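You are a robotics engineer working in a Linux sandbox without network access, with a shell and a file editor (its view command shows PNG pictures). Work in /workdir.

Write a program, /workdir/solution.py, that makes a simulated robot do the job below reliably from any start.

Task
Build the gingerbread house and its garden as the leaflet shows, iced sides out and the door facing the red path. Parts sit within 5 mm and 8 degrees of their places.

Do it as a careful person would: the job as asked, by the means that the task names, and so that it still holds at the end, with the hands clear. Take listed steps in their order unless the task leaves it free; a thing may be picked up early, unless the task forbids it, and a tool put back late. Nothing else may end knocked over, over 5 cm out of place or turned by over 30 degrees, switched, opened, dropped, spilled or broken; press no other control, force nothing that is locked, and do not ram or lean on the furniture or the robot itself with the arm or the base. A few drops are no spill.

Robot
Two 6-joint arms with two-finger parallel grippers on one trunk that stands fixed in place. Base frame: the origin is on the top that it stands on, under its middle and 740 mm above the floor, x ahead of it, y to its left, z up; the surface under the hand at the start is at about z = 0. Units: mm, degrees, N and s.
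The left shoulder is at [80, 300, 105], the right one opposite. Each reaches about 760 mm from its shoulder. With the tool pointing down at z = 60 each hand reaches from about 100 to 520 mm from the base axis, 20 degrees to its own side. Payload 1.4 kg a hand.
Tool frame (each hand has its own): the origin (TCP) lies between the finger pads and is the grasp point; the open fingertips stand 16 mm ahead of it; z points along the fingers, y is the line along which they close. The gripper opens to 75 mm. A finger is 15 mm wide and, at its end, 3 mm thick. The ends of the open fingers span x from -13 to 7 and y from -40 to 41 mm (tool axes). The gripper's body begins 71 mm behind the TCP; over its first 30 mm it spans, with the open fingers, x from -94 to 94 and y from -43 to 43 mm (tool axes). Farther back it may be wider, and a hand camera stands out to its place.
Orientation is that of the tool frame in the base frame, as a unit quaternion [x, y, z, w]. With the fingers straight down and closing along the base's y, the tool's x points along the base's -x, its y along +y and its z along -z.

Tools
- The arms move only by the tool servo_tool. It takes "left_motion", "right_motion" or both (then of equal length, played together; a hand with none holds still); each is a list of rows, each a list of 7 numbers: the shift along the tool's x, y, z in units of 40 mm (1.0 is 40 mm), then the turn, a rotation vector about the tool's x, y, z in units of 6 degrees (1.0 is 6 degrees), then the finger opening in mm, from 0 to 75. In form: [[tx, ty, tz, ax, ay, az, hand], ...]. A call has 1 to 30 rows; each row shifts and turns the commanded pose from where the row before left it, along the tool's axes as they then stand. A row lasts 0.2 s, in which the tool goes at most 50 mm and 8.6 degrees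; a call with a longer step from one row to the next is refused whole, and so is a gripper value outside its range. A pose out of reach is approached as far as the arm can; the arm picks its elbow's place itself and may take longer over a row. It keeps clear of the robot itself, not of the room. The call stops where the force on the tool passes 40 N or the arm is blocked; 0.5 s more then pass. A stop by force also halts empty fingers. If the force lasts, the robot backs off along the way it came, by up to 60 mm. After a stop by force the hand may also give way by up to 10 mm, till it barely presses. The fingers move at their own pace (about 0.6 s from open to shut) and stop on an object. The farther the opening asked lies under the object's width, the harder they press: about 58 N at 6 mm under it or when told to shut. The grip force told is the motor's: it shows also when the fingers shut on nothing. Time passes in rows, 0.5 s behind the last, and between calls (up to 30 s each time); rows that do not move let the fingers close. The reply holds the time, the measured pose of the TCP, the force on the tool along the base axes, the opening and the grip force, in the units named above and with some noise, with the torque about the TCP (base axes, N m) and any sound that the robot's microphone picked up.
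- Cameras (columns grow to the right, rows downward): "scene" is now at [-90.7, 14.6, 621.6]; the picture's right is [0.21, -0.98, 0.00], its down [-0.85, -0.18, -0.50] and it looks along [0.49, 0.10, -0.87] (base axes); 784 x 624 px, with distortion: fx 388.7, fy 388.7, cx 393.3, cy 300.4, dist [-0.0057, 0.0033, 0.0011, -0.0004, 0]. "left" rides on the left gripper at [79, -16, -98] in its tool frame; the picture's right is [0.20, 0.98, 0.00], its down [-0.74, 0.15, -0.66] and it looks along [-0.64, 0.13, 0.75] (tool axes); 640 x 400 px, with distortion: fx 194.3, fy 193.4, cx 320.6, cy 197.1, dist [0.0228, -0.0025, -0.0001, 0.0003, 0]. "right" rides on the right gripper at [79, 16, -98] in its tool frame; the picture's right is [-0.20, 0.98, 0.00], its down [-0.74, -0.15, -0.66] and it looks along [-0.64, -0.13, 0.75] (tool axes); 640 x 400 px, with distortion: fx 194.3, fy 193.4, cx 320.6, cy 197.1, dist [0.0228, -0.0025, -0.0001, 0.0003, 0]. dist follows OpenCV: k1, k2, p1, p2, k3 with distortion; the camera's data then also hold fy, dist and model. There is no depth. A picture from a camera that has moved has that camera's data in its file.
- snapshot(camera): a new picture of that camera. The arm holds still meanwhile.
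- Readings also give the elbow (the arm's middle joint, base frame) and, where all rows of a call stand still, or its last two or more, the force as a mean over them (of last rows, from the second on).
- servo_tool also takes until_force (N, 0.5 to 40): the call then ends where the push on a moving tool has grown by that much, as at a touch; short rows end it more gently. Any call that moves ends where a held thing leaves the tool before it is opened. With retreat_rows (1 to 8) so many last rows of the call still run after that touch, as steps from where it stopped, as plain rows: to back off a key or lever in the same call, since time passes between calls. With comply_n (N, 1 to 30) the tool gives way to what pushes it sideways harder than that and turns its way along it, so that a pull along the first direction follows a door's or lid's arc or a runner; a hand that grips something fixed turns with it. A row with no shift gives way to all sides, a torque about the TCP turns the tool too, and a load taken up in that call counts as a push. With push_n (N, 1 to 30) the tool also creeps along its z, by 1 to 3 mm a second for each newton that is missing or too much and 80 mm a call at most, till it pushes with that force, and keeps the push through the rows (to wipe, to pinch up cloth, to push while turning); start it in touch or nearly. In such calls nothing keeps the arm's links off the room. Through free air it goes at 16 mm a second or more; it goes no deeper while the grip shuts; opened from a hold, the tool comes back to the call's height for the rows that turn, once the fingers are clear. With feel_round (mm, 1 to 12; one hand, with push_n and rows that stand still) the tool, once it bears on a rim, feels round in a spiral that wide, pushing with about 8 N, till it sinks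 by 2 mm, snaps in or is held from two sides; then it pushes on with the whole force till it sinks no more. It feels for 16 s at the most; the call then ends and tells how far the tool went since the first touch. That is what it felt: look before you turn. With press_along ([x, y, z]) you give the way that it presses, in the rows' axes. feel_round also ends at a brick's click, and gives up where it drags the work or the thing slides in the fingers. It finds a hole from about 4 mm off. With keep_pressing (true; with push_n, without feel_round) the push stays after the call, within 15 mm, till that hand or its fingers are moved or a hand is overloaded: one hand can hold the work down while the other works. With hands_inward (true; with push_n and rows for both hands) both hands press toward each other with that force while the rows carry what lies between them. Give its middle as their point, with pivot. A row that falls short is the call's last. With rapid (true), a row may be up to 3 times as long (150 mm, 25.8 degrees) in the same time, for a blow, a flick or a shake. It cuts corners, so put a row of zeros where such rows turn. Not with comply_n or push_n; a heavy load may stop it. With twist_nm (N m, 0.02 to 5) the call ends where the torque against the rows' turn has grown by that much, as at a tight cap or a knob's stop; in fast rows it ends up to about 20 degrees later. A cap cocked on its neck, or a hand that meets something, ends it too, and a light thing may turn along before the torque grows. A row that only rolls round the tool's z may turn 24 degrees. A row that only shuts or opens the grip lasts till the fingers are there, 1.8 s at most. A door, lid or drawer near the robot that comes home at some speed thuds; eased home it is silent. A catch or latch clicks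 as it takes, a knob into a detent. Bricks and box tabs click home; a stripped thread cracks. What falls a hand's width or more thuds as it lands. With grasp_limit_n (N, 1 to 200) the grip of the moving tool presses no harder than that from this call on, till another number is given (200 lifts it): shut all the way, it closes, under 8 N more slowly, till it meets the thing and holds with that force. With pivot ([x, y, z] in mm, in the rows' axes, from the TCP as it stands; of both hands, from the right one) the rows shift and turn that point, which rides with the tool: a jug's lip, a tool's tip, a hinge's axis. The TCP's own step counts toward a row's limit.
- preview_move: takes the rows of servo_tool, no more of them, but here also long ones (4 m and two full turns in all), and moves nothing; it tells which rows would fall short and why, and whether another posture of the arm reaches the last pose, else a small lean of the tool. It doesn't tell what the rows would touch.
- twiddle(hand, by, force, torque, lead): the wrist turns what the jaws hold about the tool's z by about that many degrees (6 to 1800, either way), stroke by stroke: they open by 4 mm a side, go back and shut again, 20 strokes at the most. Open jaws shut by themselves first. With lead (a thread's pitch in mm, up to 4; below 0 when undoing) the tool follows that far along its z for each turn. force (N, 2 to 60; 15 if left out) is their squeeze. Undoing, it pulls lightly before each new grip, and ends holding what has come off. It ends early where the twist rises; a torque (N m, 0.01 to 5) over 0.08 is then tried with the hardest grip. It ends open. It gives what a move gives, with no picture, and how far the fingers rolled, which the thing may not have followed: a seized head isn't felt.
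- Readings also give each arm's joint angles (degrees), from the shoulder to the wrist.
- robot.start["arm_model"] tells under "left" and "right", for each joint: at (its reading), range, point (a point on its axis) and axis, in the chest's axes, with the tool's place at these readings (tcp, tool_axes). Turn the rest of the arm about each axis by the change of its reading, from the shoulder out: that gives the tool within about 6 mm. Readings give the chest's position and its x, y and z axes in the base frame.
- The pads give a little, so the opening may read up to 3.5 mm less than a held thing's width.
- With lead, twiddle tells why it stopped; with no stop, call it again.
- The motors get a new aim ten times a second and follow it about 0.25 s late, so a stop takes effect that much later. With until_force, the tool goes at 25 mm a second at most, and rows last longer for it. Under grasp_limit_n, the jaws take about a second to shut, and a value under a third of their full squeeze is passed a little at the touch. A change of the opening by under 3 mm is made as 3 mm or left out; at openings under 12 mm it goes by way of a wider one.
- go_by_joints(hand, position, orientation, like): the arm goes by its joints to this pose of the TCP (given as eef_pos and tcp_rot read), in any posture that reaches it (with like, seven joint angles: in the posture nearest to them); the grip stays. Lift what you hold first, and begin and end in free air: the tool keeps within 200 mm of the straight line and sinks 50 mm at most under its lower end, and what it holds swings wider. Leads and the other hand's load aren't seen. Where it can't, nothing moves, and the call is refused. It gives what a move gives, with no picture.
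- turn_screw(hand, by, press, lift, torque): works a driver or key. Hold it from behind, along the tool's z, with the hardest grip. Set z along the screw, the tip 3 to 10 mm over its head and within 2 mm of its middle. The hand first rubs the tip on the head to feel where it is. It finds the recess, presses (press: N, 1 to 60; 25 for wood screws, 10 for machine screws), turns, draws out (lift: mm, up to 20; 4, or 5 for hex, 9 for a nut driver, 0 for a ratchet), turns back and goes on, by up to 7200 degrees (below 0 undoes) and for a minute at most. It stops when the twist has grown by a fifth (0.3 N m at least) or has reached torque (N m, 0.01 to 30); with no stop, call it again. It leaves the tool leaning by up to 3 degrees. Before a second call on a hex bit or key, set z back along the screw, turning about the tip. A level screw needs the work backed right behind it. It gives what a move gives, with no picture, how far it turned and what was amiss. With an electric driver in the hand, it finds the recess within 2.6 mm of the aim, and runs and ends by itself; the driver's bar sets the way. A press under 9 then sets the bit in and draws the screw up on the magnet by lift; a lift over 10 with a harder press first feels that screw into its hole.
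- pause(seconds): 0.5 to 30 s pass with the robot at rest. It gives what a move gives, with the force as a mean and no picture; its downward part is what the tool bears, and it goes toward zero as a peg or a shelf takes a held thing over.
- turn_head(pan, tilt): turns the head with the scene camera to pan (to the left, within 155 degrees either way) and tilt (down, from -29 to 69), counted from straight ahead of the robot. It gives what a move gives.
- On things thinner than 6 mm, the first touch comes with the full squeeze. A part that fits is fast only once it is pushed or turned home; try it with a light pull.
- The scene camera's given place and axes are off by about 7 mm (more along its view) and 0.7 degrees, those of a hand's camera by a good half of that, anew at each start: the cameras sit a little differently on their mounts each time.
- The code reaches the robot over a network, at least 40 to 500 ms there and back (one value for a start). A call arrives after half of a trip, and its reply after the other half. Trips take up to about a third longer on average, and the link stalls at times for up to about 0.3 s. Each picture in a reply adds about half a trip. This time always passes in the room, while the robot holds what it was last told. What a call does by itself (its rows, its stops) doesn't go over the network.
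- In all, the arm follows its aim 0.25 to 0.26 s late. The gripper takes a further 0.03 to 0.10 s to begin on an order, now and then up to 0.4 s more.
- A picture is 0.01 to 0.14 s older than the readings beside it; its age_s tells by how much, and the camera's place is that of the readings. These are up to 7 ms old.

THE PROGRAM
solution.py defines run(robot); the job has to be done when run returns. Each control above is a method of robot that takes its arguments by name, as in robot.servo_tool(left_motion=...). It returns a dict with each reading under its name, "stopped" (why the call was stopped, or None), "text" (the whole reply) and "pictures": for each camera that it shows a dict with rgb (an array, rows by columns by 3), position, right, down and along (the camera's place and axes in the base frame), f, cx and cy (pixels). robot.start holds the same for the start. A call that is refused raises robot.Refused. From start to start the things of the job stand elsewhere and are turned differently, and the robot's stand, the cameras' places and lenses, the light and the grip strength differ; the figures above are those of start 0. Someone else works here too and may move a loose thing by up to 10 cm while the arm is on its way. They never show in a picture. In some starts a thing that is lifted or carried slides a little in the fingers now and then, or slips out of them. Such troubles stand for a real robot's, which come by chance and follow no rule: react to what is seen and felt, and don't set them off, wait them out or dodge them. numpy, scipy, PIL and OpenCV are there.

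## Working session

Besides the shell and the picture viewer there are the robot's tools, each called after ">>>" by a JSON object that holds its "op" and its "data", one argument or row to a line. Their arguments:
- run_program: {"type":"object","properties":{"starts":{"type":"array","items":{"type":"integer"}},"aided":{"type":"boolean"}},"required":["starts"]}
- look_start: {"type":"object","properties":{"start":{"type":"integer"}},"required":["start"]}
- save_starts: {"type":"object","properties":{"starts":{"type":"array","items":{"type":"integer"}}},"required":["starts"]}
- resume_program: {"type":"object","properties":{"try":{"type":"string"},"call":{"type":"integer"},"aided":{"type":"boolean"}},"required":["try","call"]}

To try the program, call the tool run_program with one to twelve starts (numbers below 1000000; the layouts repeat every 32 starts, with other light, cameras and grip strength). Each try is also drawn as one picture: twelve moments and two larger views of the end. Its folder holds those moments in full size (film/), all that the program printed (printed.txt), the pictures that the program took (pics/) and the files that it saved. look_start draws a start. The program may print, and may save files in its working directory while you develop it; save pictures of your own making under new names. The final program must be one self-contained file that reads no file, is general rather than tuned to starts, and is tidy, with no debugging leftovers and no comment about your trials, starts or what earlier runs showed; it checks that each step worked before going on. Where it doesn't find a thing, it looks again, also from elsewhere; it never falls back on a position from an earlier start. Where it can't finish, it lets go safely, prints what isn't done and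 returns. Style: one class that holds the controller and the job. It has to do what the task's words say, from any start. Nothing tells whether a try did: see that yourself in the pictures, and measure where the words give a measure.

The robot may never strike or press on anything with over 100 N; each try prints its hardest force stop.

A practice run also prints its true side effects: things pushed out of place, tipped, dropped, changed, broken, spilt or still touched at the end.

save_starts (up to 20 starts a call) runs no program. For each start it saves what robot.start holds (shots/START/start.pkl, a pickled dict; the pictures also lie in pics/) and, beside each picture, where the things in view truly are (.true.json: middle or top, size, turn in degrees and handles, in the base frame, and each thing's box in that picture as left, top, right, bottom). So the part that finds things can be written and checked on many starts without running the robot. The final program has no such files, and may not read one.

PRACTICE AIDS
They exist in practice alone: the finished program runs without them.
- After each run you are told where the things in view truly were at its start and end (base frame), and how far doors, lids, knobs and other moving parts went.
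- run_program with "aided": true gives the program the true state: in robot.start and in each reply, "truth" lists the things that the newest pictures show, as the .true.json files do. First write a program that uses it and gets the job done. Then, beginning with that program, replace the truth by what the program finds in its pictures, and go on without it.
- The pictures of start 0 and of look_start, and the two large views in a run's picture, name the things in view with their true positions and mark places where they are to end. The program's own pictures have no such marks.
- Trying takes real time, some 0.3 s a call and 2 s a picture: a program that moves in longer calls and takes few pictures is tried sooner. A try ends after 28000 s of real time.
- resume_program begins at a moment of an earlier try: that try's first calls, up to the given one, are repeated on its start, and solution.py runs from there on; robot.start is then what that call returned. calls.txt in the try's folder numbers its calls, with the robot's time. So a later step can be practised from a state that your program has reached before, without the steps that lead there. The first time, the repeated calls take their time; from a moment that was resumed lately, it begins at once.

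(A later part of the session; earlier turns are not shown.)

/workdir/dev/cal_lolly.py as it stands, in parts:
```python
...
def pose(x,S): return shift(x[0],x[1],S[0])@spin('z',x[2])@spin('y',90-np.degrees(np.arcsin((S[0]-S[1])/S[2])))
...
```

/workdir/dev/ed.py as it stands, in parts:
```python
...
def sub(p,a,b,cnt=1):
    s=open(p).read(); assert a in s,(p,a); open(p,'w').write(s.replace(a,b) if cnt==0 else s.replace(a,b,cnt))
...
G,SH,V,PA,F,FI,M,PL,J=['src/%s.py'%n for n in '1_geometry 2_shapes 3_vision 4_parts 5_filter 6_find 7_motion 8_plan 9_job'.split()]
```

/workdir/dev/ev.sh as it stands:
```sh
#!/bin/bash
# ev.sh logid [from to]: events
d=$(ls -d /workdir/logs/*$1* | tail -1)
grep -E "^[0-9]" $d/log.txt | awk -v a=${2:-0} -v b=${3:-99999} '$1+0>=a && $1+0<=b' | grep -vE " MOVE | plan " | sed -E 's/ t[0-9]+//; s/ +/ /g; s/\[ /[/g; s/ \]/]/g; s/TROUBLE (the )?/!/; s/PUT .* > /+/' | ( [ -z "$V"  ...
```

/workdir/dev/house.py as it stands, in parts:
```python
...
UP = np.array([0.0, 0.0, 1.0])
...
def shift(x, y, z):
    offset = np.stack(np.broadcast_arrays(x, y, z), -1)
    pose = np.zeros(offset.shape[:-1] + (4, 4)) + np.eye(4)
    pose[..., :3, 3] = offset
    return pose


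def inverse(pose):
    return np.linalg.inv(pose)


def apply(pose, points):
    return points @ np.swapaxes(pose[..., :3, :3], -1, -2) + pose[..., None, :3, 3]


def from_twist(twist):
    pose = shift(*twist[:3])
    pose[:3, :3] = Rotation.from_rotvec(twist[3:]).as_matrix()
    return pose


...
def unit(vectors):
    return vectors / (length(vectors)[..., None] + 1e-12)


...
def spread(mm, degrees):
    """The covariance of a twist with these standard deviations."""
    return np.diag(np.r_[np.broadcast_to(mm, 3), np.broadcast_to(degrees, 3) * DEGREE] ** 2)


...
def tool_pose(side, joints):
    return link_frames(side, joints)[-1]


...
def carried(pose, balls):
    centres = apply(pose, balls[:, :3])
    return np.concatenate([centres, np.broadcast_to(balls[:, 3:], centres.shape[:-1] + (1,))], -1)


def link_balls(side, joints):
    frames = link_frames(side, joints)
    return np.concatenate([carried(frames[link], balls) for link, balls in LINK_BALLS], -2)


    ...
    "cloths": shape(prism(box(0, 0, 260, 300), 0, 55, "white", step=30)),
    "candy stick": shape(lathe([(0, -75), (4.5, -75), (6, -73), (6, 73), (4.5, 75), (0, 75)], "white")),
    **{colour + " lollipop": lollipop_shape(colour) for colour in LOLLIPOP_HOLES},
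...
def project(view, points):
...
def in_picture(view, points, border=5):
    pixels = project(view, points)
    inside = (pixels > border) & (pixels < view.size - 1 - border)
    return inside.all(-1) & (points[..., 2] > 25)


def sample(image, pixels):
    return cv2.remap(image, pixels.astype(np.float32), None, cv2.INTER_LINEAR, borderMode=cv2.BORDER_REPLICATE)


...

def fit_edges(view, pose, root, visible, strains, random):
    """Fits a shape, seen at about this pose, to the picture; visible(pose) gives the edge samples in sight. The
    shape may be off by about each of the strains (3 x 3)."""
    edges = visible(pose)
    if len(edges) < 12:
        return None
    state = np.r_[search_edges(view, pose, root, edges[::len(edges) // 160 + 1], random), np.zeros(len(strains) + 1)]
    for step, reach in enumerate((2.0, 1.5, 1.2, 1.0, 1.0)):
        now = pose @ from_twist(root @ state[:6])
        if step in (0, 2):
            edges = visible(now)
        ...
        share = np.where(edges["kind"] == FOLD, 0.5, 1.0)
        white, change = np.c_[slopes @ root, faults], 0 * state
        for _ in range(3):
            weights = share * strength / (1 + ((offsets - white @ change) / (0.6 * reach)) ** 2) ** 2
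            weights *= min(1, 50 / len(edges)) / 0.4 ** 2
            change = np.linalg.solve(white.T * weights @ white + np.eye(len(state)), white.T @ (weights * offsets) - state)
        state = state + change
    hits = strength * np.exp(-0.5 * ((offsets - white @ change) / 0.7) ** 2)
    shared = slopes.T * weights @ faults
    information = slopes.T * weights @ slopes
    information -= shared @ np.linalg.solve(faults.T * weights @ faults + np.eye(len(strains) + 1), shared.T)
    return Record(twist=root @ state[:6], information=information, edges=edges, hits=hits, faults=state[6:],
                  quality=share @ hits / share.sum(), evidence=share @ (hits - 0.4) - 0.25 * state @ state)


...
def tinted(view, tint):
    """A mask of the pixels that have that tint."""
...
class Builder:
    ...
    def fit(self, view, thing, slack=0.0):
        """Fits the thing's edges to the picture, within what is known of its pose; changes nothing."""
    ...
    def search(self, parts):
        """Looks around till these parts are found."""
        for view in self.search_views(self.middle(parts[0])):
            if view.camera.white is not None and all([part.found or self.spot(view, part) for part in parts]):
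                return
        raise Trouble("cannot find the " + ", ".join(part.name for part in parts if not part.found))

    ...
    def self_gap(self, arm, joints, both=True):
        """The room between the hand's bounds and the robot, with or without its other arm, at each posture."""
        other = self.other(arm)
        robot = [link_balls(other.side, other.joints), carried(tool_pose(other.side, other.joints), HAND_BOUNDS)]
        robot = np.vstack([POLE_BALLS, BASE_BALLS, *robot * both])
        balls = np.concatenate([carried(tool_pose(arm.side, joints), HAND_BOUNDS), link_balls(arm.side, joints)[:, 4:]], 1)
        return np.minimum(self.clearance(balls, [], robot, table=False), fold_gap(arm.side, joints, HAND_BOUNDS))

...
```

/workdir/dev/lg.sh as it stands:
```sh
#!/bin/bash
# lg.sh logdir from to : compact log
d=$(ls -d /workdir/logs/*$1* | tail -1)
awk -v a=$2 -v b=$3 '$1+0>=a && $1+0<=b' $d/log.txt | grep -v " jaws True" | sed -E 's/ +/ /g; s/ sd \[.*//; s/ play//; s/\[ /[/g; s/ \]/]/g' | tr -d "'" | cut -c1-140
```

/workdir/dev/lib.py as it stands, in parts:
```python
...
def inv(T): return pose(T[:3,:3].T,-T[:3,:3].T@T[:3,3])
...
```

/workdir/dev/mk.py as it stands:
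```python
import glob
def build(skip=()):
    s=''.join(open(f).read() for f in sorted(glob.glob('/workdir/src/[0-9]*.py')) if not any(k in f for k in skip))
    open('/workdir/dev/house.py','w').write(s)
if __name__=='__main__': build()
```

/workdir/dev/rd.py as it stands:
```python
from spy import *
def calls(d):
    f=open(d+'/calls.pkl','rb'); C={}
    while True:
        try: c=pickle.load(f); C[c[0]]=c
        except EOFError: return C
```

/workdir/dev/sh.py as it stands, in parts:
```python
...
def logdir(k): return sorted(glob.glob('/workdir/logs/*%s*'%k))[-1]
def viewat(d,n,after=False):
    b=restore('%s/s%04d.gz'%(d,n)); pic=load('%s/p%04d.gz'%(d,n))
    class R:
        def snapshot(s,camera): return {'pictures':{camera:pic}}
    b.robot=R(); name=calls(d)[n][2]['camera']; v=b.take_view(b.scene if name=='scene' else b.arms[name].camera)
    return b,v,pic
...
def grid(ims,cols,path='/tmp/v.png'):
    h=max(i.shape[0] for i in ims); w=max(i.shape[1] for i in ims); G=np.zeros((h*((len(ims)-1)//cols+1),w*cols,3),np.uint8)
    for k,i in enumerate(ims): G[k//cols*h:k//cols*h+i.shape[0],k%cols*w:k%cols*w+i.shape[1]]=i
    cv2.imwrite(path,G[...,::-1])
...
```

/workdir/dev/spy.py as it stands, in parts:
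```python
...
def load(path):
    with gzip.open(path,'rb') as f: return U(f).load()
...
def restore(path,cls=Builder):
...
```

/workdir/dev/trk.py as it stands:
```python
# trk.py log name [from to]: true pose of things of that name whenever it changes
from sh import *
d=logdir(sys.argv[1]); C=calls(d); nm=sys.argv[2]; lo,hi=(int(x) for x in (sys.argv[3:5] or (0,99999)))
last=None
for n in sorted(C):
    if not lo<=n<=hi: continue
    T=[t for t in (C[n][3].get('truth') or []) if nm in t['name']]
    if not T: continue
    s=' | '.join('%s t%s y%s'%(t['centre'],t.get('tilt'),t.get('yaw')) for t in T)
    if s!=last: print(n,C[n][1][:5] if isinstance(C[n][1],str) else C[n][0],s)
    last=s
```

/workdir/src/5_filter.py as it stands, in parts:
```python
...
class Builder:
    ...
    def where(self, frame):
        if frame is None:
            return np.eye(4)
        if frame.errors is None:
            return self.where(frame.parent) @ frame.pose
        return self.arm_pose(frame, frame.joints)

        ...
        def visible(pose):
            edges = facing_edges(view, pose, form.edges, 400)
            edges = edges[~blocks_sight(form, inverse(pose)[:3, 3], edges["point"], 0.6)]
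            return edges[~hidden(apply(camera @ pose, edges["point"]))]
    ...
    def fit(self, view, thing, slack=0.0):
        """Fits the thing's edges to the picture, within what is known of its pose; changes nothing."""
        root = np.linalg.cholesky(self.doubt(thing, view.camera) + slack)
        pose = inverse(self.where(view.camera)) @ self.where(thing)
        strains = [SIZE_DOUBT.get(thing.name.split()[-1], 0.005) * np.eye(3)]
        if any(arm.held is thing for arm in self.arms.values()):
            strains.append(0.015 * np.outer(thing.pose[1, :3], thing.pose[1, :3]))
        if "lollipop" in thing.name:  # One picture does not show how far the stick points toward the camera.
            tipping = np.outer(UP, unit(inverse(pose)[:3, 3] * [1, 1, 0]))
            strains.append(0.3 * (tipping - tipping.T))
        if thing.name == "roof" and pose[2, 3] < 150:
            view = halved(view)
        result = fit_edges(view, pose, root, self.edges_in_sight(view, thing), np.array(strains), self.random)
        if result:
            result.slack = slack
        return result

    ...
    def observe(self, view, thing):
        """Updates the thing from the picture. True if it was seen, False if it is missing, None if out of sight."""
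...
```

View /tmp/v.png

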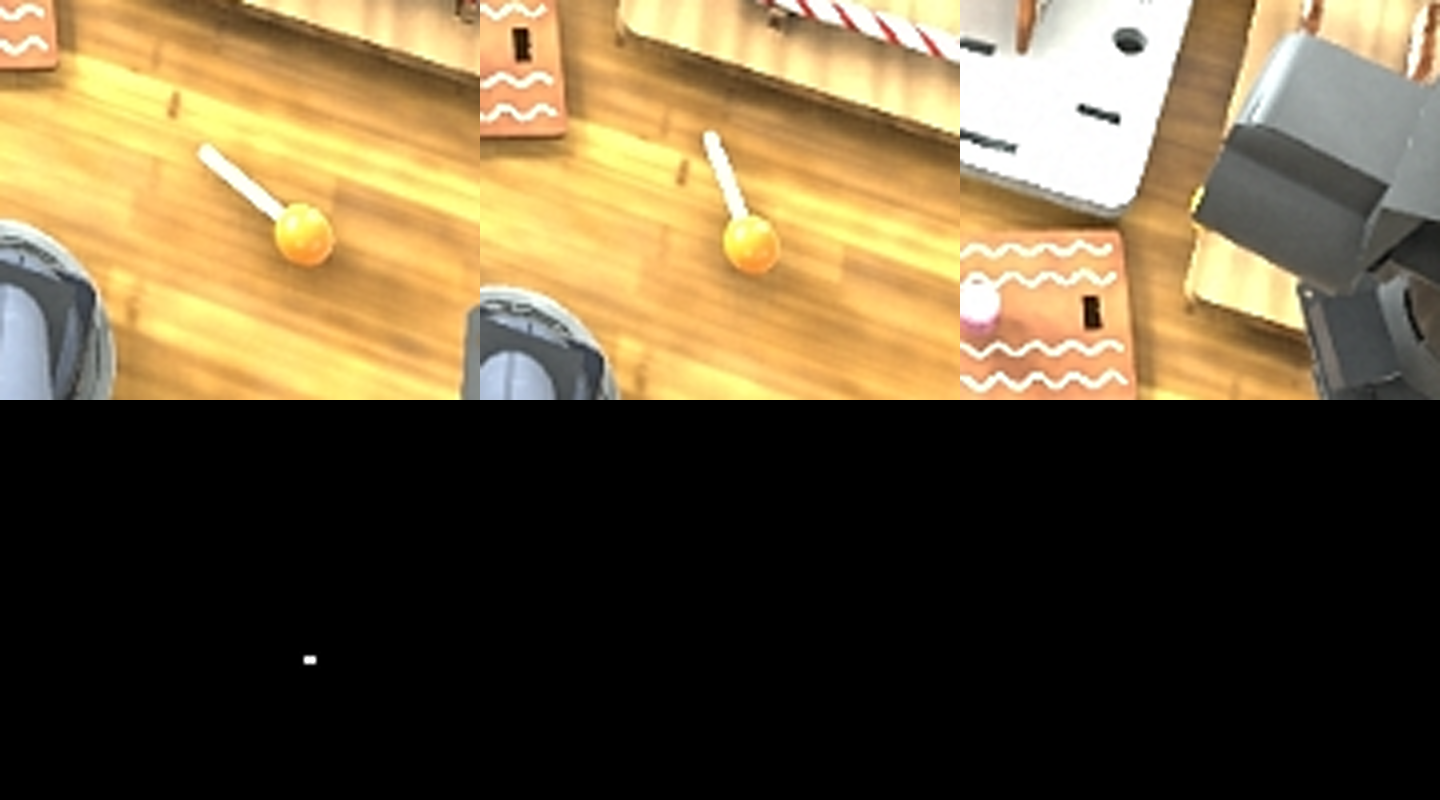

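```bash
cd /workdir/dev; python - <<'E'
from sh import *
d=logdir('12599'); C=calls(d)
for n in (463,473): print(n,C[n][1],[l for l in C[n][3]['text'].split('\n') if not l.startswith(('left_','right_','chest','head'))])
b=restore(d+'/s0462.gz'); a=b.arms['left']; print(a.joints, b.self_gap(a,a.joints[None]))
E
./ev.sh 12599 590 1400 | sed -E 's/gone orange lollipop \[[^]]*\]/G/g' | cut -c1-1500; cat selfcol.py | head -40
```

```text
463 servo_tool ['t: 813.7', "left hand out of reach, approached as far as the arm can: row 5 (row 5: the arm would meet the robot's body; short by 4.0 mm and 1.0 degrees)", "left joints allow a turn about the tool's z of: [60.0, 0.0]"]
473 preview_move ["left hand would fall short: row 29 (row 29: the arm would meet the robot's body; short by 11.0 mm and 4.0 degrees; another posture of the arm reaches the last pose)"]
[-91.8  38.4  71.1  74.3  -7.4  57.5] [21.5]
; 590 !orange lollipop is not where it was seen; 613 G; 631 G; 649 G; 662 G; 680 G; 693 G; 706 G; 729 G; 742 G; 755 G; 783 G; 801 G; 814 G; 827 G; 840 G; 886 +table; 887 G; 900 G; 918 G; 931 G; 944 G; 957 G; 970 G; 983 G; 996 G; 1009 G; 1095 !cannot find the orange lollipop; 1125 +green gumdrop; 1157 +purple gumdrop; 1195 +yellow gumdrop; 1235 +left roof panel; 1287 +right roof panel; 1316 +candy stick; 1344 +left lower tree half; 1377 +right lower tree half
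from sh import *
import re
D=[]
for d in sorted(glob.glob('/workdir/logs/*')):
    if not os.path.exists(d+'/calls.pkl'): continue
    try: C=calls(d)
    except Exception: continue
    last=None
    for n in sorted(C):
        _,name,k,r=C[n]
        if name=='preview_move' and last:
            hand=list(k)[0].split('_')[0]; side=SIDES[hand]; oth='left' if side<0 else 'right'
            P=tool_pose(side,read_joints(hand,last)); Ps=[]
            for row in k[hand+'_motion']: P=P@from_twist(np.array(row[:6])*ROW_UNITS); Ps.append(P)
            Q=solve_joints(side,np.array(Ps)); m=re.search(r'row (\d+): the arm would meet ([^;]*);',r['text']); w=k[hand+'_motion'][0][6]
            if 'fall short' in r['text'] and not m: continue
            f=int(m[1])-1 if m else len(Q)
            for i in range(min(f+1,len(Q))): D.append((side,Q[i],read_joints(oth,last),w,m[2] if i==f else '',d[-5:]+':%d'%n))
        if 'left_joint angles' in r: last=r
pickle.dump(D,open('selfcol.pkl','wb')); print(len(D),sum(bool(x[4]) for x in D))
```

```bash
cd /workdir/dev; time python selfcol.py; cat > q3.py <<'E'
from sh import *
D=pickle.load(open('selfcol.pkl','rb'))
def gaps(side,q):
    A=np.vstack([carried(tool_pose(side,q),HAND_BOUNDS),link_balls(side,q)]); B=np.vstack([POLE_BALLS,BASE_BALLS[-4:]])
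    G=cdist(A[:,:3],B[:,:3])-A[:,3:]-B[:,3]; G[10:14]=999
    i,j=np.unravel_index(G.argmin(),G.shape); return G[i,j],i,j,G[:,:len(POLE_BALLS)].min(1)
ok=[]
for side,q,o,w,why,tag in D:
    if 'body' in why:
        g,i,j,_=gaps(side,q); print(tag,side,q.round(0),'%.0f'%g,i,j,tool_pose(side,q)[:3,3].round(0))
for side,q,o,w,why,tag in D[::1]:
    if not why and abs(q[0])>60: ok.append(gaps(side,q)[3])
ok=np.array(ok); print(np.sort(ok,0)[[0,3]].round(0))
E
python q3.py | awk '{k=$1; sub(/:.*/,"",k); if(k!=p||NR>0&&c[k]++<3)print; p=k}' | tail -40
```

```text
100334 51
_9500:584 1 [-66.  24. 111.  61.  27. -83.] -13 4 10 [67. -2. 22.]
_9500:585 1 [-66.  22. 109.  66.  27. -83.] -16 4 11 [67. -2. 42.]
_9500:586 1 [-66.  22. 109.  66.  27. -83.] -16 4 11 [67. -2. 42.]
_9523:1805 1 [-105.  -23.  157.   37.  -35.  105.] 34 7 12 [138.  97.  38.]
_9523:1806 1 [-105.  -23.  157.   37.  -35.  105.] 35 7 12 [138.  96.  38.]
_9523:1807 1 [-106.  -23.  157.   37.  -34.  106.] 35 7 12 [136.  95.  39.]
11410:206 1 [-82. -29. 157.  12. -15. -15.] 15 7 10 [127.  63.  24.]
11410:207 1 [-82. -29. 157.  12. -15. -15.] 15 7 10 [127.  63.  24.]
11410:208 1 [-82. -29. 157.  12. -15. -15.] 15 7 10 [127.  63.  24.]
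11410:213 1 [-83. -29. 157.  12. -17. -17.] 15 7 10 [125.  65.  21.]
11421:340 1 [ 92. -40. 161.  25.  37.  46.] 34 9 12 [129. 496.  30.]
11421:341 1 [ 92. -40. 161.  25.  37.  46.] 34 9 12 [129. 496.  30.]
11421:342 1 [ 92. -40. 161.  25.  37.  46.] 34 9 12 [129. 496.  30.]
12599:473 1 [-96.  48.  66.  78. -17.  52.] 23 20 11 [ 100. -100.   24.]
12599:474 1 [-96.  48.  66.  78. -17.  52.] 23 20 11 [ 100. -100.   24.]
12599:475 1 [-96.  48.  66.  78. -17.  52.] 23 20 11 [ 100. -100.   24.]
12619:541 -1 [ 18.  -1. 134.  61.   1. -17.] 28 4 15 [ 193. -273.   23.]
12619:542 -1 [ 18.  -1. 134.  61.   1. -17.] 28 4 15 [ 193. -273.   23.]
[[ -6.  -8. -35.  -0. -15.   4.  -7. -30.  -0. -12. 999. 999. 999. 999.  62.  49.  33.  31.  14.   2.   2.   5.  -0. -20. -19. -15.]
 [  8.  -6. -30.   6. -15.   5.  -4. -28.   6.  -9. 999. 999. 999. 999.  66.  54.  37.  35.  18.   6.   5.  13.  10. -14. -16. -14.]]
real	0m36.203s
user	0m36.061s
sys	0m0.319s
```

```bash
cd /workdir/dev; for k in 12619 12643; do V=1 ./ev.sh $k | tr ';' '\n' | grep -iE "lollipop" | tr '\n' ';'; echo; python trk.py $k "orange lolli" | tail -5;  python trk.py $k "red lolli" | tail -5; done; python fin.py 12610 12589 12619 12595 12575 12651 12643 | tr ';' '\n' | grep -E "^ (ol|rl)" | tr '\n' ';'
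```

```text
 420 !orange lollipop does not go in; 421 gone red lollipop [391.2 283.9 30.5]; 454 !red lollipop is not where it was seen; 521 +orange lollipop [0.9 -3.9 -0.2 4.2 1.3 -2.4]; 626 +red lollipop [2.1 -6.5 -0.2 6.6 2.1 -0.7]; 663 +red lollipop [-0.2 -1.5 -0.6 1.3 -0.6 -0.1];
514 servo [428.0, -29.0, 40.0] t1 y45.0
518 servo [428.0, -31.0, 40.0] t5 y45.0
519 servo [428.0, -32.0, 40.0] t7 y45.0
520 servo [430.0, -31.0, 40.0] t7 y45.0
687 snaps [431.0, -31.0, 40.0] t7 y45.0
661 servo [374.0, -28.0, 40.0] t0 y141.0
662 servo [374.0, -28.0, 40.0] t1 y141.0
663 snaps [374.0, -28.0, 40.0] t0 y141.0
665 previ [374.0, -28.0, 40.0] t1 y141.0
685 servo [374.0, -28.0, 40.0] t0 y141.0
 316 !no way to take the orange lollipop to its place; 392 +orange lollipop [1.3 0.5 -0.7 -0.4 0.7 -0.5]; 451 !red lollipop does not sit in its place; 606 !red lollipop does not sit in its place; 659 +red lollipop [0.9 0. -0.8 0.1 1.1 0.6];
702 snaps [389.0, -46.0, 40.0] t7 y26.0
954 snaps [389.0, -46.0, 40.0] t8 y28.0
989 servo [389.0, -45.0, 40.0] t8 y28.0
998 servo [389.0, -45.0, 40.0] t8 y29.0
1162 snaps [389.0, -45.0, 40.0] t8 y30.0
651 snaps [332.0, -41.0, 43.0] t1 y-67.0
652 servo [332.0, -40.0, 40.0] t2 y-67.0
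656 servo [332.0, -40.0, 40.0] t0 y-67.0
657 servo [331.0, -41.0, 40.0] t0 y-67.0
1015 servo [331.0, -40.0, 40.0] t0 y-67.0
 ol [1 0 -1] t0 y13; rl [1 -1 -1] t0 y-3; rlth [-2 2 -1] t0 y0; ol [-1 0 -1] t0 y-42; rl [-1 -0 -1] t0 y-44; rlth [-0 2 -1] t0 y0; ol [2 -3 -1] t7 y-45; rl [0 -0 -1] t0 y-39; rlth [-1 -0 -1] t0 y0; ol [-1 -0 -1] t0 y-10; rl [-2 -1 -1] t0 y-18; rlth [-2 -1 -1] t0 y1; ol [-0 -1 -1] t0 y43; rl [-0 -0 -1] t0 y-28; rlth [-1 -0 -1] t0 y0; ol [0 0 -1] t0 y11; rl [0 1 -1] t0 y41; rlth [-0 2 -1] t0 y0; ol [1 -2 -1] t8 y32; rl [-3 1 -1] t0 y25; rlth [0 1 -1] t0 y1;
```

```bash
cd /workdir/dev; python trk.py 12643 "orange lolli" 380 960 | head -20; ./lg.sh 12619 509 521;  V=1 ./ev.sh 12643 380 700; grep -h "see .* orange" ../logs/*12643/log.txt | tail -5 | cut -c1-200;  grep -h "see .* orange" ../logs/*12619/log.txt | tail -3 | cut -c1-200
```

```text
380 snaps [387.0, -43.0, 55.0] t1 y25.0
381 servo [389.0, -43.0, 54.0] t1 y25.0
382 servo [387.0, -43.0, 46.0] t1 y25.0
385 servo [387.0, -43.0, 41.0] t1 y26.0
389 servo [387.0, -43.0, 40.0] t1 y26.0
392 snaps [387.0, -42.0, 40.0] t1 y26.0
393 snaps [387.0, -43.0, 40.0] t0 y26.0
394 previ [387.0, -43.0, 40.0] t1 y26.0
452 snaps [387.0, -43.0, 40.0] t0 y26.0
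564 snaps [387.0, -45.0, 40.0] t5 y26.0
702 snaps [389.0, -46.0, 40.0] t7 y26.0
954 snaps [389.0, -46.0, 40.0] t8 y28.0
 509 settle glide right 9 at [421.1 -18.8 80.9] lag [0.5 -0.3 -1.1] F [-1. -1.2 -0.5] w 21.5 f10 
 509 height [14.9] of 11 [1. 0.5 14.9 -0. 0.2 0.2]
 510 press_home insert right 5 at [421.6 -19.9 76.7] lag [1.3 -0.7 6.4] F [-1.8 -1.6 0.] w 21.5 f10 
 511 settle glide right 9 at [420.1 -20.1 70.4] lag [0. -0.8 0.] F [-0.3 -1. -1.7] w 21.5 f10 
 512 see right board True [n78 q0.82 e32 b0,-0, n73 q0.87 e34 b0,-0] d [0.3 -0.3 -0.1 0. 0. -0.]
 512 see right orange lollipop True [n83 q0.75 e28 b1,-1,1,-0, n81 q0.74 e27 b1,-0,1,-0] d [0.1 -0. -0.1 0.2 0.1 1.2]
 513 see left board True [n39 q0.80 e16 b-0,-0, n39 q0.80 e15 b-0,-0] d [-0.2 -0.1 -0.2 0. 0. -0.]
 513 see left orange lollipop True [n26 q0.54 e2 b-2,-0,-0,1, n22 q0.63 e4 b-2,-0,-0,1] d [0.8 -0.3 0.1 0. 0. -0.5]
 513 height [4.3] of 11 [0.9 -1.2 4.3 -0.2 -0.1 0.4]
 514 settle glide right 11 at [419.8 -19.6 66.] lag [0.6 -0.6 1.2] F [-0.3 -1.8 -0.8] w 21.5 f9 
 515 see right board True [n90 q0.80 e35 b0,-0, n89 q0.76 e32 b-0,0] d [0. -0.2 -0. 0.1 0. 0.]
 515 see right orange lollipop True [n75 q0.78 e28 b1,-1,1,-1, n77 q0.76 e28 b1,-0,1,-0] d [0.1 -0.1 -0. -0.1 0.2 -0.6]
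 516 see left board True [n43 q0.81 e13 b0,0, n42 q0.82 e17 b0,-0] d [2. 0.3 1. -0.1 -0.3 0.1]
 516 see left orange lollipop False [n17 q0.41 e-2 b2,0,0,1, n29 q0.38 e-5 b0,1,0,1] d [-0. 0. -0. 0. 0. 0.]
 516 height [-0.1] of 11 [0.9 -0.6 -0.1 -0.2 0.1 -0.9]
 516 height [-0.1] of 11 [0.9 -0.6 -0.1 -0.2 0.1 -0.9]
 517 dismiss insert left 17 at [232.2 553.1 238.3] lag [3.5 -2.3 -5.9] F [0.2 -0.9 -1.] w 20.7 f0 
 517 release orange lollipop orange lollipop err [0.3 -0.2 0.1 -0. 0.1 -0.9]
 518 grip release right 1 at [419.2 -19.2 65.8] lag [0.1 -0.4 1.] F [-1.7 -2.5 0.] w 29.2 f0 
 519 grip release right 1 at [419.3 -19.3 65.9] lag [0.2 -0.5 1.1] F [-0.3 -1. -0.2] w 40.3 f0 
 520 settle glide right 14 at [419. -19.8 101.1] lag [-0.2 -1. -1.4] F [0.5 -0.8 -1.] w 40.3 f0 
 521 see right board True [n62 q0.84 e27 b-0,-0, n62 q0.87 e28 b0,0] d [-0.1 1. 0.4 0.1 -0.1 0.2]
 521 see right orange lollipop True [n84 q0.63 e18 b-0,-1,-0, n86 q0.64 e20 b-0,-1,-0] d [1. -4. -0.3 4.2 1.3 -2.4]
521 t1034 PUT orange lollipop > orange lollipop [0.9 -3.9 -0.2 4.2 1.3 -2.4]
; 392 +orange lollipop [1.3 0.5 -0.7 -0.4 0.7 -0.5]; 451 !red lollipop does not sit in its place; 518 TURNED; 536 +table [-2. -2.3 -1.2 -0.1 0. -0.5]; 568 TURNED; 606 !red lollipop does not sit in its place; 659 +red lollipop [0.9 0. -0.8 0.1 1.1 0.6]
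   384 see right orange lollipop True ['n41 q0.79 e16 b-0,0,0,-0', 'n40 q0.79 e15 b-0,0,0,0'] d [ 0.1  0.6  0.2 -0.2 -0.  -0.5] sd [0.4 0.3 0.3 0.4 0.3 4.5]
   386 see left orange lollipop True ['n77 q0.60 e15 b0,-1,-0,0', 'n77 q0.58 e14 b-1,-1,0,1'] d [-0.  -0.1  0.   0.1 -0.1  0.4] sd [0.1 0.4 0.1 0.5 0.2 4.2]
   387 see right orange lollipop True ['n32 q0.86 e14 b-1,0,0,0', 'n34 q0.83 e14 b-1,-0,0,-0'] d [ 0.2 -0.1  0.2  0.1 -0.   0.1] sd [0.4 0.3 0.3 0.4 0.3 4.1]
   392 see left orange lollipop True ['n89 q0.59 e16 b-1,-1,0', 'n89 q0.62 e18 b-2,-1,1'] d [ 1.4  0.5 -0.7 -0.5  0.7 -0.5] sd [0.4 1.5 0.6 2.1 0.6 3.2]
   1301 see right orange lollipop True ['n62 q0.80 e12 b-1,-1,0', 'n62 q0.81 e24 b-1,-1,-0'] d [ 4.7 -4.4 -0.3  5.2  5.5 -0.1] sd [2.7 1.4 1.5 2.1 3.3 3.6]
   521 see right orange lollipop True ['n84 q0.63 e18 b-0,-1,-0', 'n86 q0.64 e20 b-0,-1,-0'] d [ 1.  -4.  -0.3  4.2  1.3 -2.4] sd [1.9 1.  0.3 1.3 2.4 3. ]
   1111 see right orange lollipop None [] d [ 0. -0.  0. -0.  0.  0.] sd [1.9 1.1 0.6 1.4 2.4 3. ]
   1116 see right orange lollipop True ['n69 q0.74 e22 b-1,-1,-0', 'n69 q0.74 e23 b-1,-1,-0'] d [ 2.2 -1.4 -0.7  1.6  2.9 -0.5] sd [0.3 0.2 0.5 0.3 0.4 3. ]
```

```bash
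cd /workdir; cp -r src src_025; cat dev/ed.py
cd dev; cat > e1.py <<'E'
from ed import *
sub(V,'''def fit_edges(view, pose, root, visible, strains, random):
    """Fits a shape, seen at about this pose, to the picture; visible(pose) gives the edge samples in sight. The
    shape may be off by about each of the strains (3 x 3)."""''','''def near_stripes(view, pose, edges):
    """Which edge samples of a candy stick at this pose have a red stripe beside them."""
    axis = (edges["point"][:, 2:] + np.arange(-12, 13, 2))[..., None] * UP
    return sample(tinted(view, "red"), project(view, apply(pose, axis))).any(1)


def fit_edges(view, pose, root, visible, strains, striped, random):
    """Fits a shape, seen at about this pose, to the picture; visible(pose) gives the edge samples in sight. The
    shape may be off by about each of the strains (3 x 3)."""''')
sub(V,'''    shared = slopes.T * weights @ faults
''','''    hits *= near_stripes(view, now, edges) if striped else 1
    shared = slopes.T * weights @ faults
''')
sub(F,'''np.array(strains), self.random)''','''np.array(strains),
                           thing.name == "candy stick", self.random)''')
E
python e1.py; python mk.py; cat > stk.py <<'E'
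# stick observations: axial result from wrong starting offsets
from sh import *
import re
for k in sys.argv[1:]:
    d=logdir(k); ns=sorted({int(l.split()[0]) for l in open(d+'/log.txt') if re.search(r'see \w+ candy stick',l)})
    for n in ns:
        b,v,pic=viewat(d,n); p=[p for p in b.parts if p.name=='candy stick'][0]
        if not any(a.held is p for a in b.arms.values()): b.observe(v,p.parent) if p.parent is b.board else 0
        r=b.fit(v,p,p.slack)
        if not r: continue
        base=p.pose@from_twist(r.twist*[1,1,0,1,1,0]); out=[]
        for o in (-30,-16,-8,0,8,16,30):
            p.pose=base@shift(0,0,o); r=b.fit(v,p,spread((.5,.5,4),(.5,.5,0)))
            out.append('%3.0f e%-3.0f'%(o+r.twist[2],r.evidence) if r else '   -    ')
            if o==0 and r: q='q%.2f n%d sd%.1f'%(r.quality,len(r.edges),np.sqrt(np.linalg.inv(r.information+np.diag([.1,.1,.01,100,100,100]))[2,2]))
        print(k,n,'H' if p.parent.name=='jaws' else p.parent.name[0],*out,q)
E
python stk.py 12627 12610 12589
```

```text
import os; os.chdir('/workdir')
def sub(p,a,b,cnt=1):
    s=open(p).read(); assert a in s,(p,a); open(p,'w').write(s.replace(a,b) if cnt==0 else s.replace(a,b,cnt))
def between(p,a,b,new):
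    s=open(p).read(); i=s.index(a); j=s.index(b,i) if b else len(s); open(p,'w').write(s[:i]+new+s[j:])
G,SH,V,PA,F,FI,M,PL,J=['src/%s.py'%n for n in '1_geometry 2_shapes 3_vision 4_parts 5_filter 6_find 7_motion 8_plan 9_job'.split()]
12627 51 t -28 e-9   -3 e-1   -2 e0    -2 e1    -2 e0    -1 e-1     -     q0.42 n34 sd1.7
12627 54 t -27 e-20  -5 e-12  -3 e-11  -1 e-9    1 e-9    3 e-11  26 e3   q0.17 n40 sd5.3
12627 57 t -20 e45  -10 e39   -4 e47    2 e62    3 e54   16 e53   32 e45  q0.84 n139 sd2.7
12627 783 t -26 e6   -14 e14    2 e22    7 e30    9 e29   16 e39   32 e29  q0.59 n175 sd1.6
12627 785 t -24 e-25 -15 e-18   6 e-8    7 e-5    8 e-5   23 e11   32 e15  q0.38 n183 sd1.6
12627 789 H -39 e-4  -16 e6     6 e9     6 e12    7 e10   24 e24   30 e29  q0.50 n139 sd1.7
12627 792 H -31 e22  -23 e19   -6 e6    -5 e3    16 e-3   17 e-4   39 e-11 q0.43 n137 sd1.7
12627 794 H -30 e21  -23 e19   -5 e5    -5 e5    -4 e4    18 e-2   19 e-3  q0.44 n139 sd1.7
12627 796 H -29 e23  -22 e17   -6 e7    -5 e7    -4 e3    17 e-2   19 e-4  q0.46 n137 sd1.7
12627 798 H -31 e21  -22 e17   -5 e3    -4 e6    -4 e1    18 e-3   40 e-10 q0.45 n138 sd1.7
12627 801 H -31 e29  -22 e27   -5 e13   -5 e12   -3 e11   18 e3    19 e2   q0.50 n140 sd1.7
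12627 805 b -31 e4   -15 e-3   -7 e-10  -4 e-14   3 e-18  16 e-25  34 e-35 q0.32 n177 sd1.6
12627 1031 b -28 e-73 -14 e-73  -5 e-70  -1 e-69   2 e-69  15 e-66  33 e-67 q0.00 n185 sd3.7
12610 57 t -30 e3   -11 e16    1 e15    1 e18    2 e17    4 e14   25 e13  q0.54 n129 sd1.0
12610 739 t -27 e21  -11 e15   -1 e20   -1 e20   -0 e19    3 e10   22 e-2  q0.52 n172 sd1.4
12610 741 t -27 e1    -3 e-12  -1 e0    -0 e2     0 e-0    0 e-3   23 e-22 q0.41 n180 sd1.5
12610 745 H -25 e14   -6 e5    -1 e14   -0 e15    0 e15   22 e1    23 e-0  q0.52 n136 sd1.5
12610 748 H -26 e1    -6 e-21  -1 e4    -0 e3     0 e3    22 e-9   23 e-8  q0.43 n134 sd1.5
12610 750 H -24 e6    -6 e-1   -1 e10   -0 e11    0 e2    22 e-4   23 e-4  q0.49 n133 sd1.5
12610 752 H -24 e9    -7 e1    -1 e14   -0 e12    0 e12   22 e-2   23 e-2  q0.50 n136 sd1.5
12610 754 H -24 e7    -6 e1    -1 e13   -0 e12    0 e11   22 e-18  23 e-3  q0.50 n136 sd1.5
12610 757 H -23 e13   -4 e3    -1 e16   -1 e0    -0 e13   21 e-16  23 e1   q0.40 n137 sd1.5
12610 761 b -27 e2    -9 e-8   -1 e-1   -0 e-0   -0 e-1   20 e-16  25 e-24 q0.40 n173 sd1.5
12610 995 b -23 e-44  -6 e-40  -4 e-38  -1 e-35   2 e-35   9 e-34  28 e-31 q0.00 n93 sd5.3
12589 58 t    -        -      -2 e-10  -0 e-9    1 e-11   1 e-13  25 e-14 q0.00 n27 sd1.4
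12589 688 t -26 e21   -6 e8    -1 e12   -0 e23    1 e23   18 e1    23 e-0  q0.54 n176 sd1.6
12589 690 t -21 e-10  -2 e-12  -1 e-6   -1 e-5    0 e-7    8 e-9   26 e-18 q0.37 n184 sd1.7
12589 694 H -20 e-2   -3 e-9   -2 e6    -2 e6    -1 e5    22 e-4   24 e-3  q0.45 n138 sd1.7
12589 697 H -24 e-13  -1 e-18  -1 e-15  -0 e-14   0 e-14  24 e-20  26 e-18 q0.30 n142 sd1.8
12589 699 H -18 e-15  -2 e-13  -2 e-7   -1 e-5   -1 e-4   23 e-14  25 e-12 q0.36 n138 sd1.7
12589 701 H -21 e-10  -2 e-12  -1 e-6   -1 e-4   -0 e-5   24 e-15  25 e-13 q0.37 n138 sd1.7
12589 703 H -24 e-4   -2 e-13  -1 e-7   -1 e-5   -0 e-6   23 e-15  25 e-14 q0.36 n138 sd1.7
12589 706 H -17 e-1   -2 e-13  -1 e8    -1 e9    -0 e9    24 e-1   25 e-1  q0.47 n138 sd1.7
12589 710 b -28 e2    -7 e-11  -0 e-5    0 e-7    1 e-8   21 e-15  26 e-21 q0.36 n176 sd1.6
12589 958 b -25 e-34  -4 e-30  -1 e-28   2 e-26   4 e-26   5 e-27  22 e-22 q0.13 n107 sd4.1
```

```bash
cd /workdir/dev; cat > stk2.py <<'E'
from sh import *
import re
rows=[]; data=[]
for k in sys.argv[1:]:
    d=logdir(k); ns=sorted({int(l.split()[0]) for l in open(d+'/log.txt') if re.search(r'see \w+ candy stick (True|False)',l)})
    ns=ns[:2]+ns[2:-2:3]+ns[-2:]
    for n in ns:
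        b,v,pic=viewat(d,n); p=[p for p in b.parts if p.name=='candy stick'][0]
        if p.parent is b.board: b.observe(v,p.parent)
        r=b.fit(v,p,p.slack)
        if not r: continue
        P=inverse(b.where(v.camera))@b.where(p)@from_twist(r.twist*[1,1,0,1,1,0])
        eye=unit(inverse(P)[:3,3]*[1,1,0]); side=np.cross(UP,eye)
        z=np.arange(-130,130,.4); w=np.arange(-10,10,.5)
        G=z[None,:,None]*UP+w[:,None,None]*side
        im=sample(np.asarray(pic['rgb'],np.uint8),project(v,apply(P,G)))
        im[~in_picture(v,apply(P,G))]=0
        im[:6,np.abs(np.abs(z)-75)<.3]=(0,255,0); cv2.putText(im,'%s:%d z%.0f'%(k,n,inverse(P)[2,3]),(2,12),0,.4,(255,255,0),1); rows.append(im); rows.append(np.zeros((2,len(z),3),np.uint8))
h=len(rows)//4*2
grid([np.vstack(rows[:h]),np.vstack(rows[h:])],2)
E
python stk2.py 12627 12610 12589 12619 12595 12575 12651 12643
```

```text
(no output)
```

View /tmp/v.png

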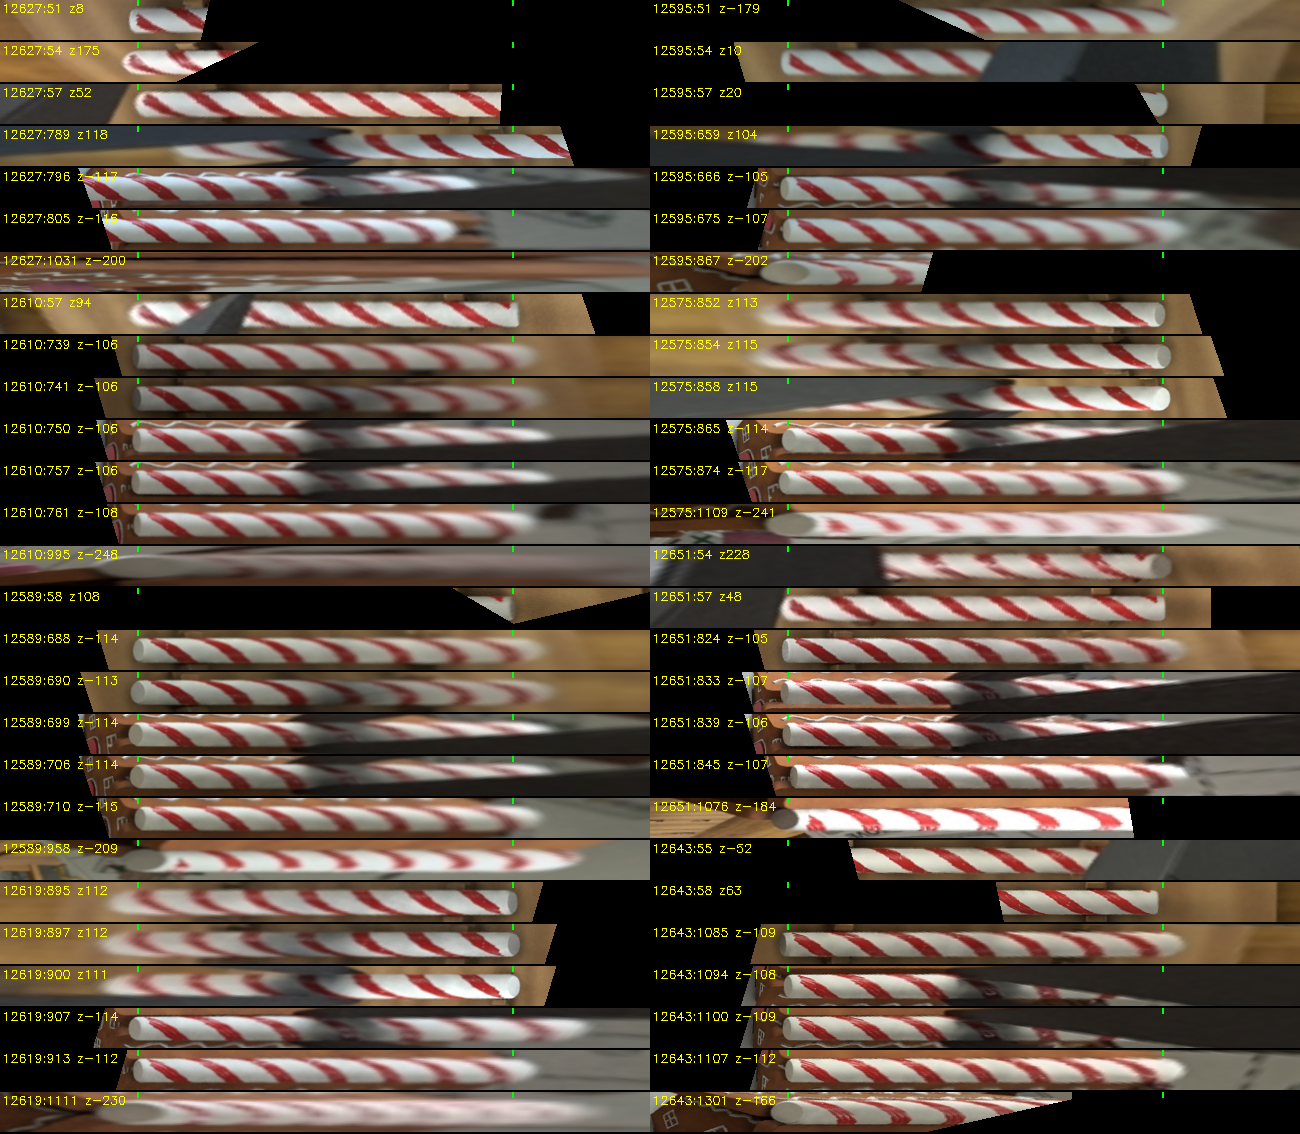

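```bash
cd /workdir/dev; cat > e1.py <<'E'
from ed import *
sub(V,'''    axis = (edges["point"][:, 2:] + np.arange(-12, 13, 2))[..., None] * UP
    return sample(tinted(view, "red"), project(view, apply(pose, axis))).any(1)
''','''    axis = (edges["point"][:, 2:] + np.arange(-14, 15, 2))[..., None] * UP
    colours = np.log(sample(view.image, project(view, apply(pose, axis))) / view.camera.white + 0.05)
    return (colours @ [1, -2.5, 1.5] > 0.2).any(1)
''')
sub(SH,'''(4.5, 75), (0, 75)], "white"))''','''(4.5, 75), (0, 75)], "pink"))''')
E
python e1.py; python mk.py; python stk.py 12627 12610 12589 12619 | awk 'NR%2==0 || / b /'
```

```text
12627 54 t -27 e4    -5 e18   -3 e19   -1 e18    1 e18    3 e13   25 e4   q0.86 n40 sd5.3
12627 783 t -25 e19  -13 e29    3 e33    8 e41    9 e43   16 e50   33 e61  q0.65 n176 sd1.5
12627 789 H -38 e8   -16 e19    5 e25    6 e27    7 e27   23 e29   30 e41  q0.61 n140 sd1.7
12627 794 H -30 e35  -21 e32   -5 e21   -5 e22   -4 e18   18 e13   19 e13  q0.57 n141 sd1.7
12627 798 H -31 e33  -22 e32   -5 e15   -4 e17   -4 e15   18 e10   40 e2   q0.54 n138 sd1.7
12627 805 b -30 e57  -25 e57  -12 e48   -6 e40    2 e33   15 e27   22 e20  q0.64 n178 sd1.5
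12627 1031 b -33 e-73 -17 e-71 -11 e-70  -5 e-69   4 e-67  14 e-61  29 e-59 q0.00 n182 sd3.7
12610 57 t -27 e27  -12 e36    1 e48    1 e48    2 e45    6 e40   24 e29  q0.78 n129 sd1.0
12610 741 t -27 e44   -6 e47   -1 e62   -0 e63    0 e61    3 e53   23 e39  q0.77 n180 sd1.5
12610 748 H -26 e18   -6 e16   -1 e25   -0 e26    0 e24   22 e16   23 e18  q0.61 n134 sd1.5
12610 752 H -24 e31   -6 e28   -1 e39   -0 e37    0 e37   22 e25   23 e23  q0.70 n136 sd1.5
12610 757 H -24 e34   -6 e30   -1 e43   -1 e43   -0 e41   21 e32   23 e31  q0.74 n138 sd1.5
12610 761 b -32 e46  -10 e52   -1 e60   -0 e61   -0 e60   20 e43   24 e36  q0.77 n174 sd1.5
12610 995 b -21 e-43  -7 e-41  -3 e-37  -0 e-33   2 e-34   9 e-34  28 e-30 q0.00 n90 sd5.4
12589 688 t -25 e47   -6 e46   -1 e64   -0 e66    1 e62   21 e47   23 e44  q0.80 n176 sd1.6
12589 694 H -23 e20   -3 e37   -2 e42   -2 e41   -1 e39   22 e27   24 e27  q0.73 n137 sd1.7
12589 699 H -24 e25   -2 e38   -2 e41   -1 e46   -1 e45   21 e28   25 e28  q0.77 n138 sd1.7
12589 703 H -24 e33   -2 e43   -1 e43   -1 e45   -0 e44    9 e35   25 e31  q0.75 n138 sd1.7
12589 710 b -24 e45   -8 e47   -0 e65    0 e65    1 e64   22 e40   26 e37  q0.79 n176 sd1.6
12589 958 b -26 e6    -6 e20   -2 e25   -0 e25    1 e24   15 e39   19 e33  q0.66 n107 sd4.0
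12619 895 t -25 e41  -20 e46   -1 e68    0 e67    1 e67    7 e52   26 e48  q0.80 n176 sd1.6
12619 900 H -22 e23  -20 e23    0 e42    1 e41    1 e41    8 e27   27 e28  q0.72 n137 sd1.7
12619 905 H -29 e35   -2 e40   -2 e43   -1 e44   -1 e41   20 e28   22 e23  q0.76 n134 sd1.7
12619 909 H -29 e37   -3 e40   -2 e42   -1 e43   -1 e40   20 e26   21 e24  q0.75 n135 sd1.7
12619 913 b -27 e47  -17 e51   -1 e63   -1 e61    3 e56   16 e44   24 e33  q0.77 n177 sd1.6
12619 1111 b -13 e-35  -8 e-29  -5 e-27  -3 e-26   1 e-27  15 e-26  30 e-36 q0.20 n138 sd4.5
```

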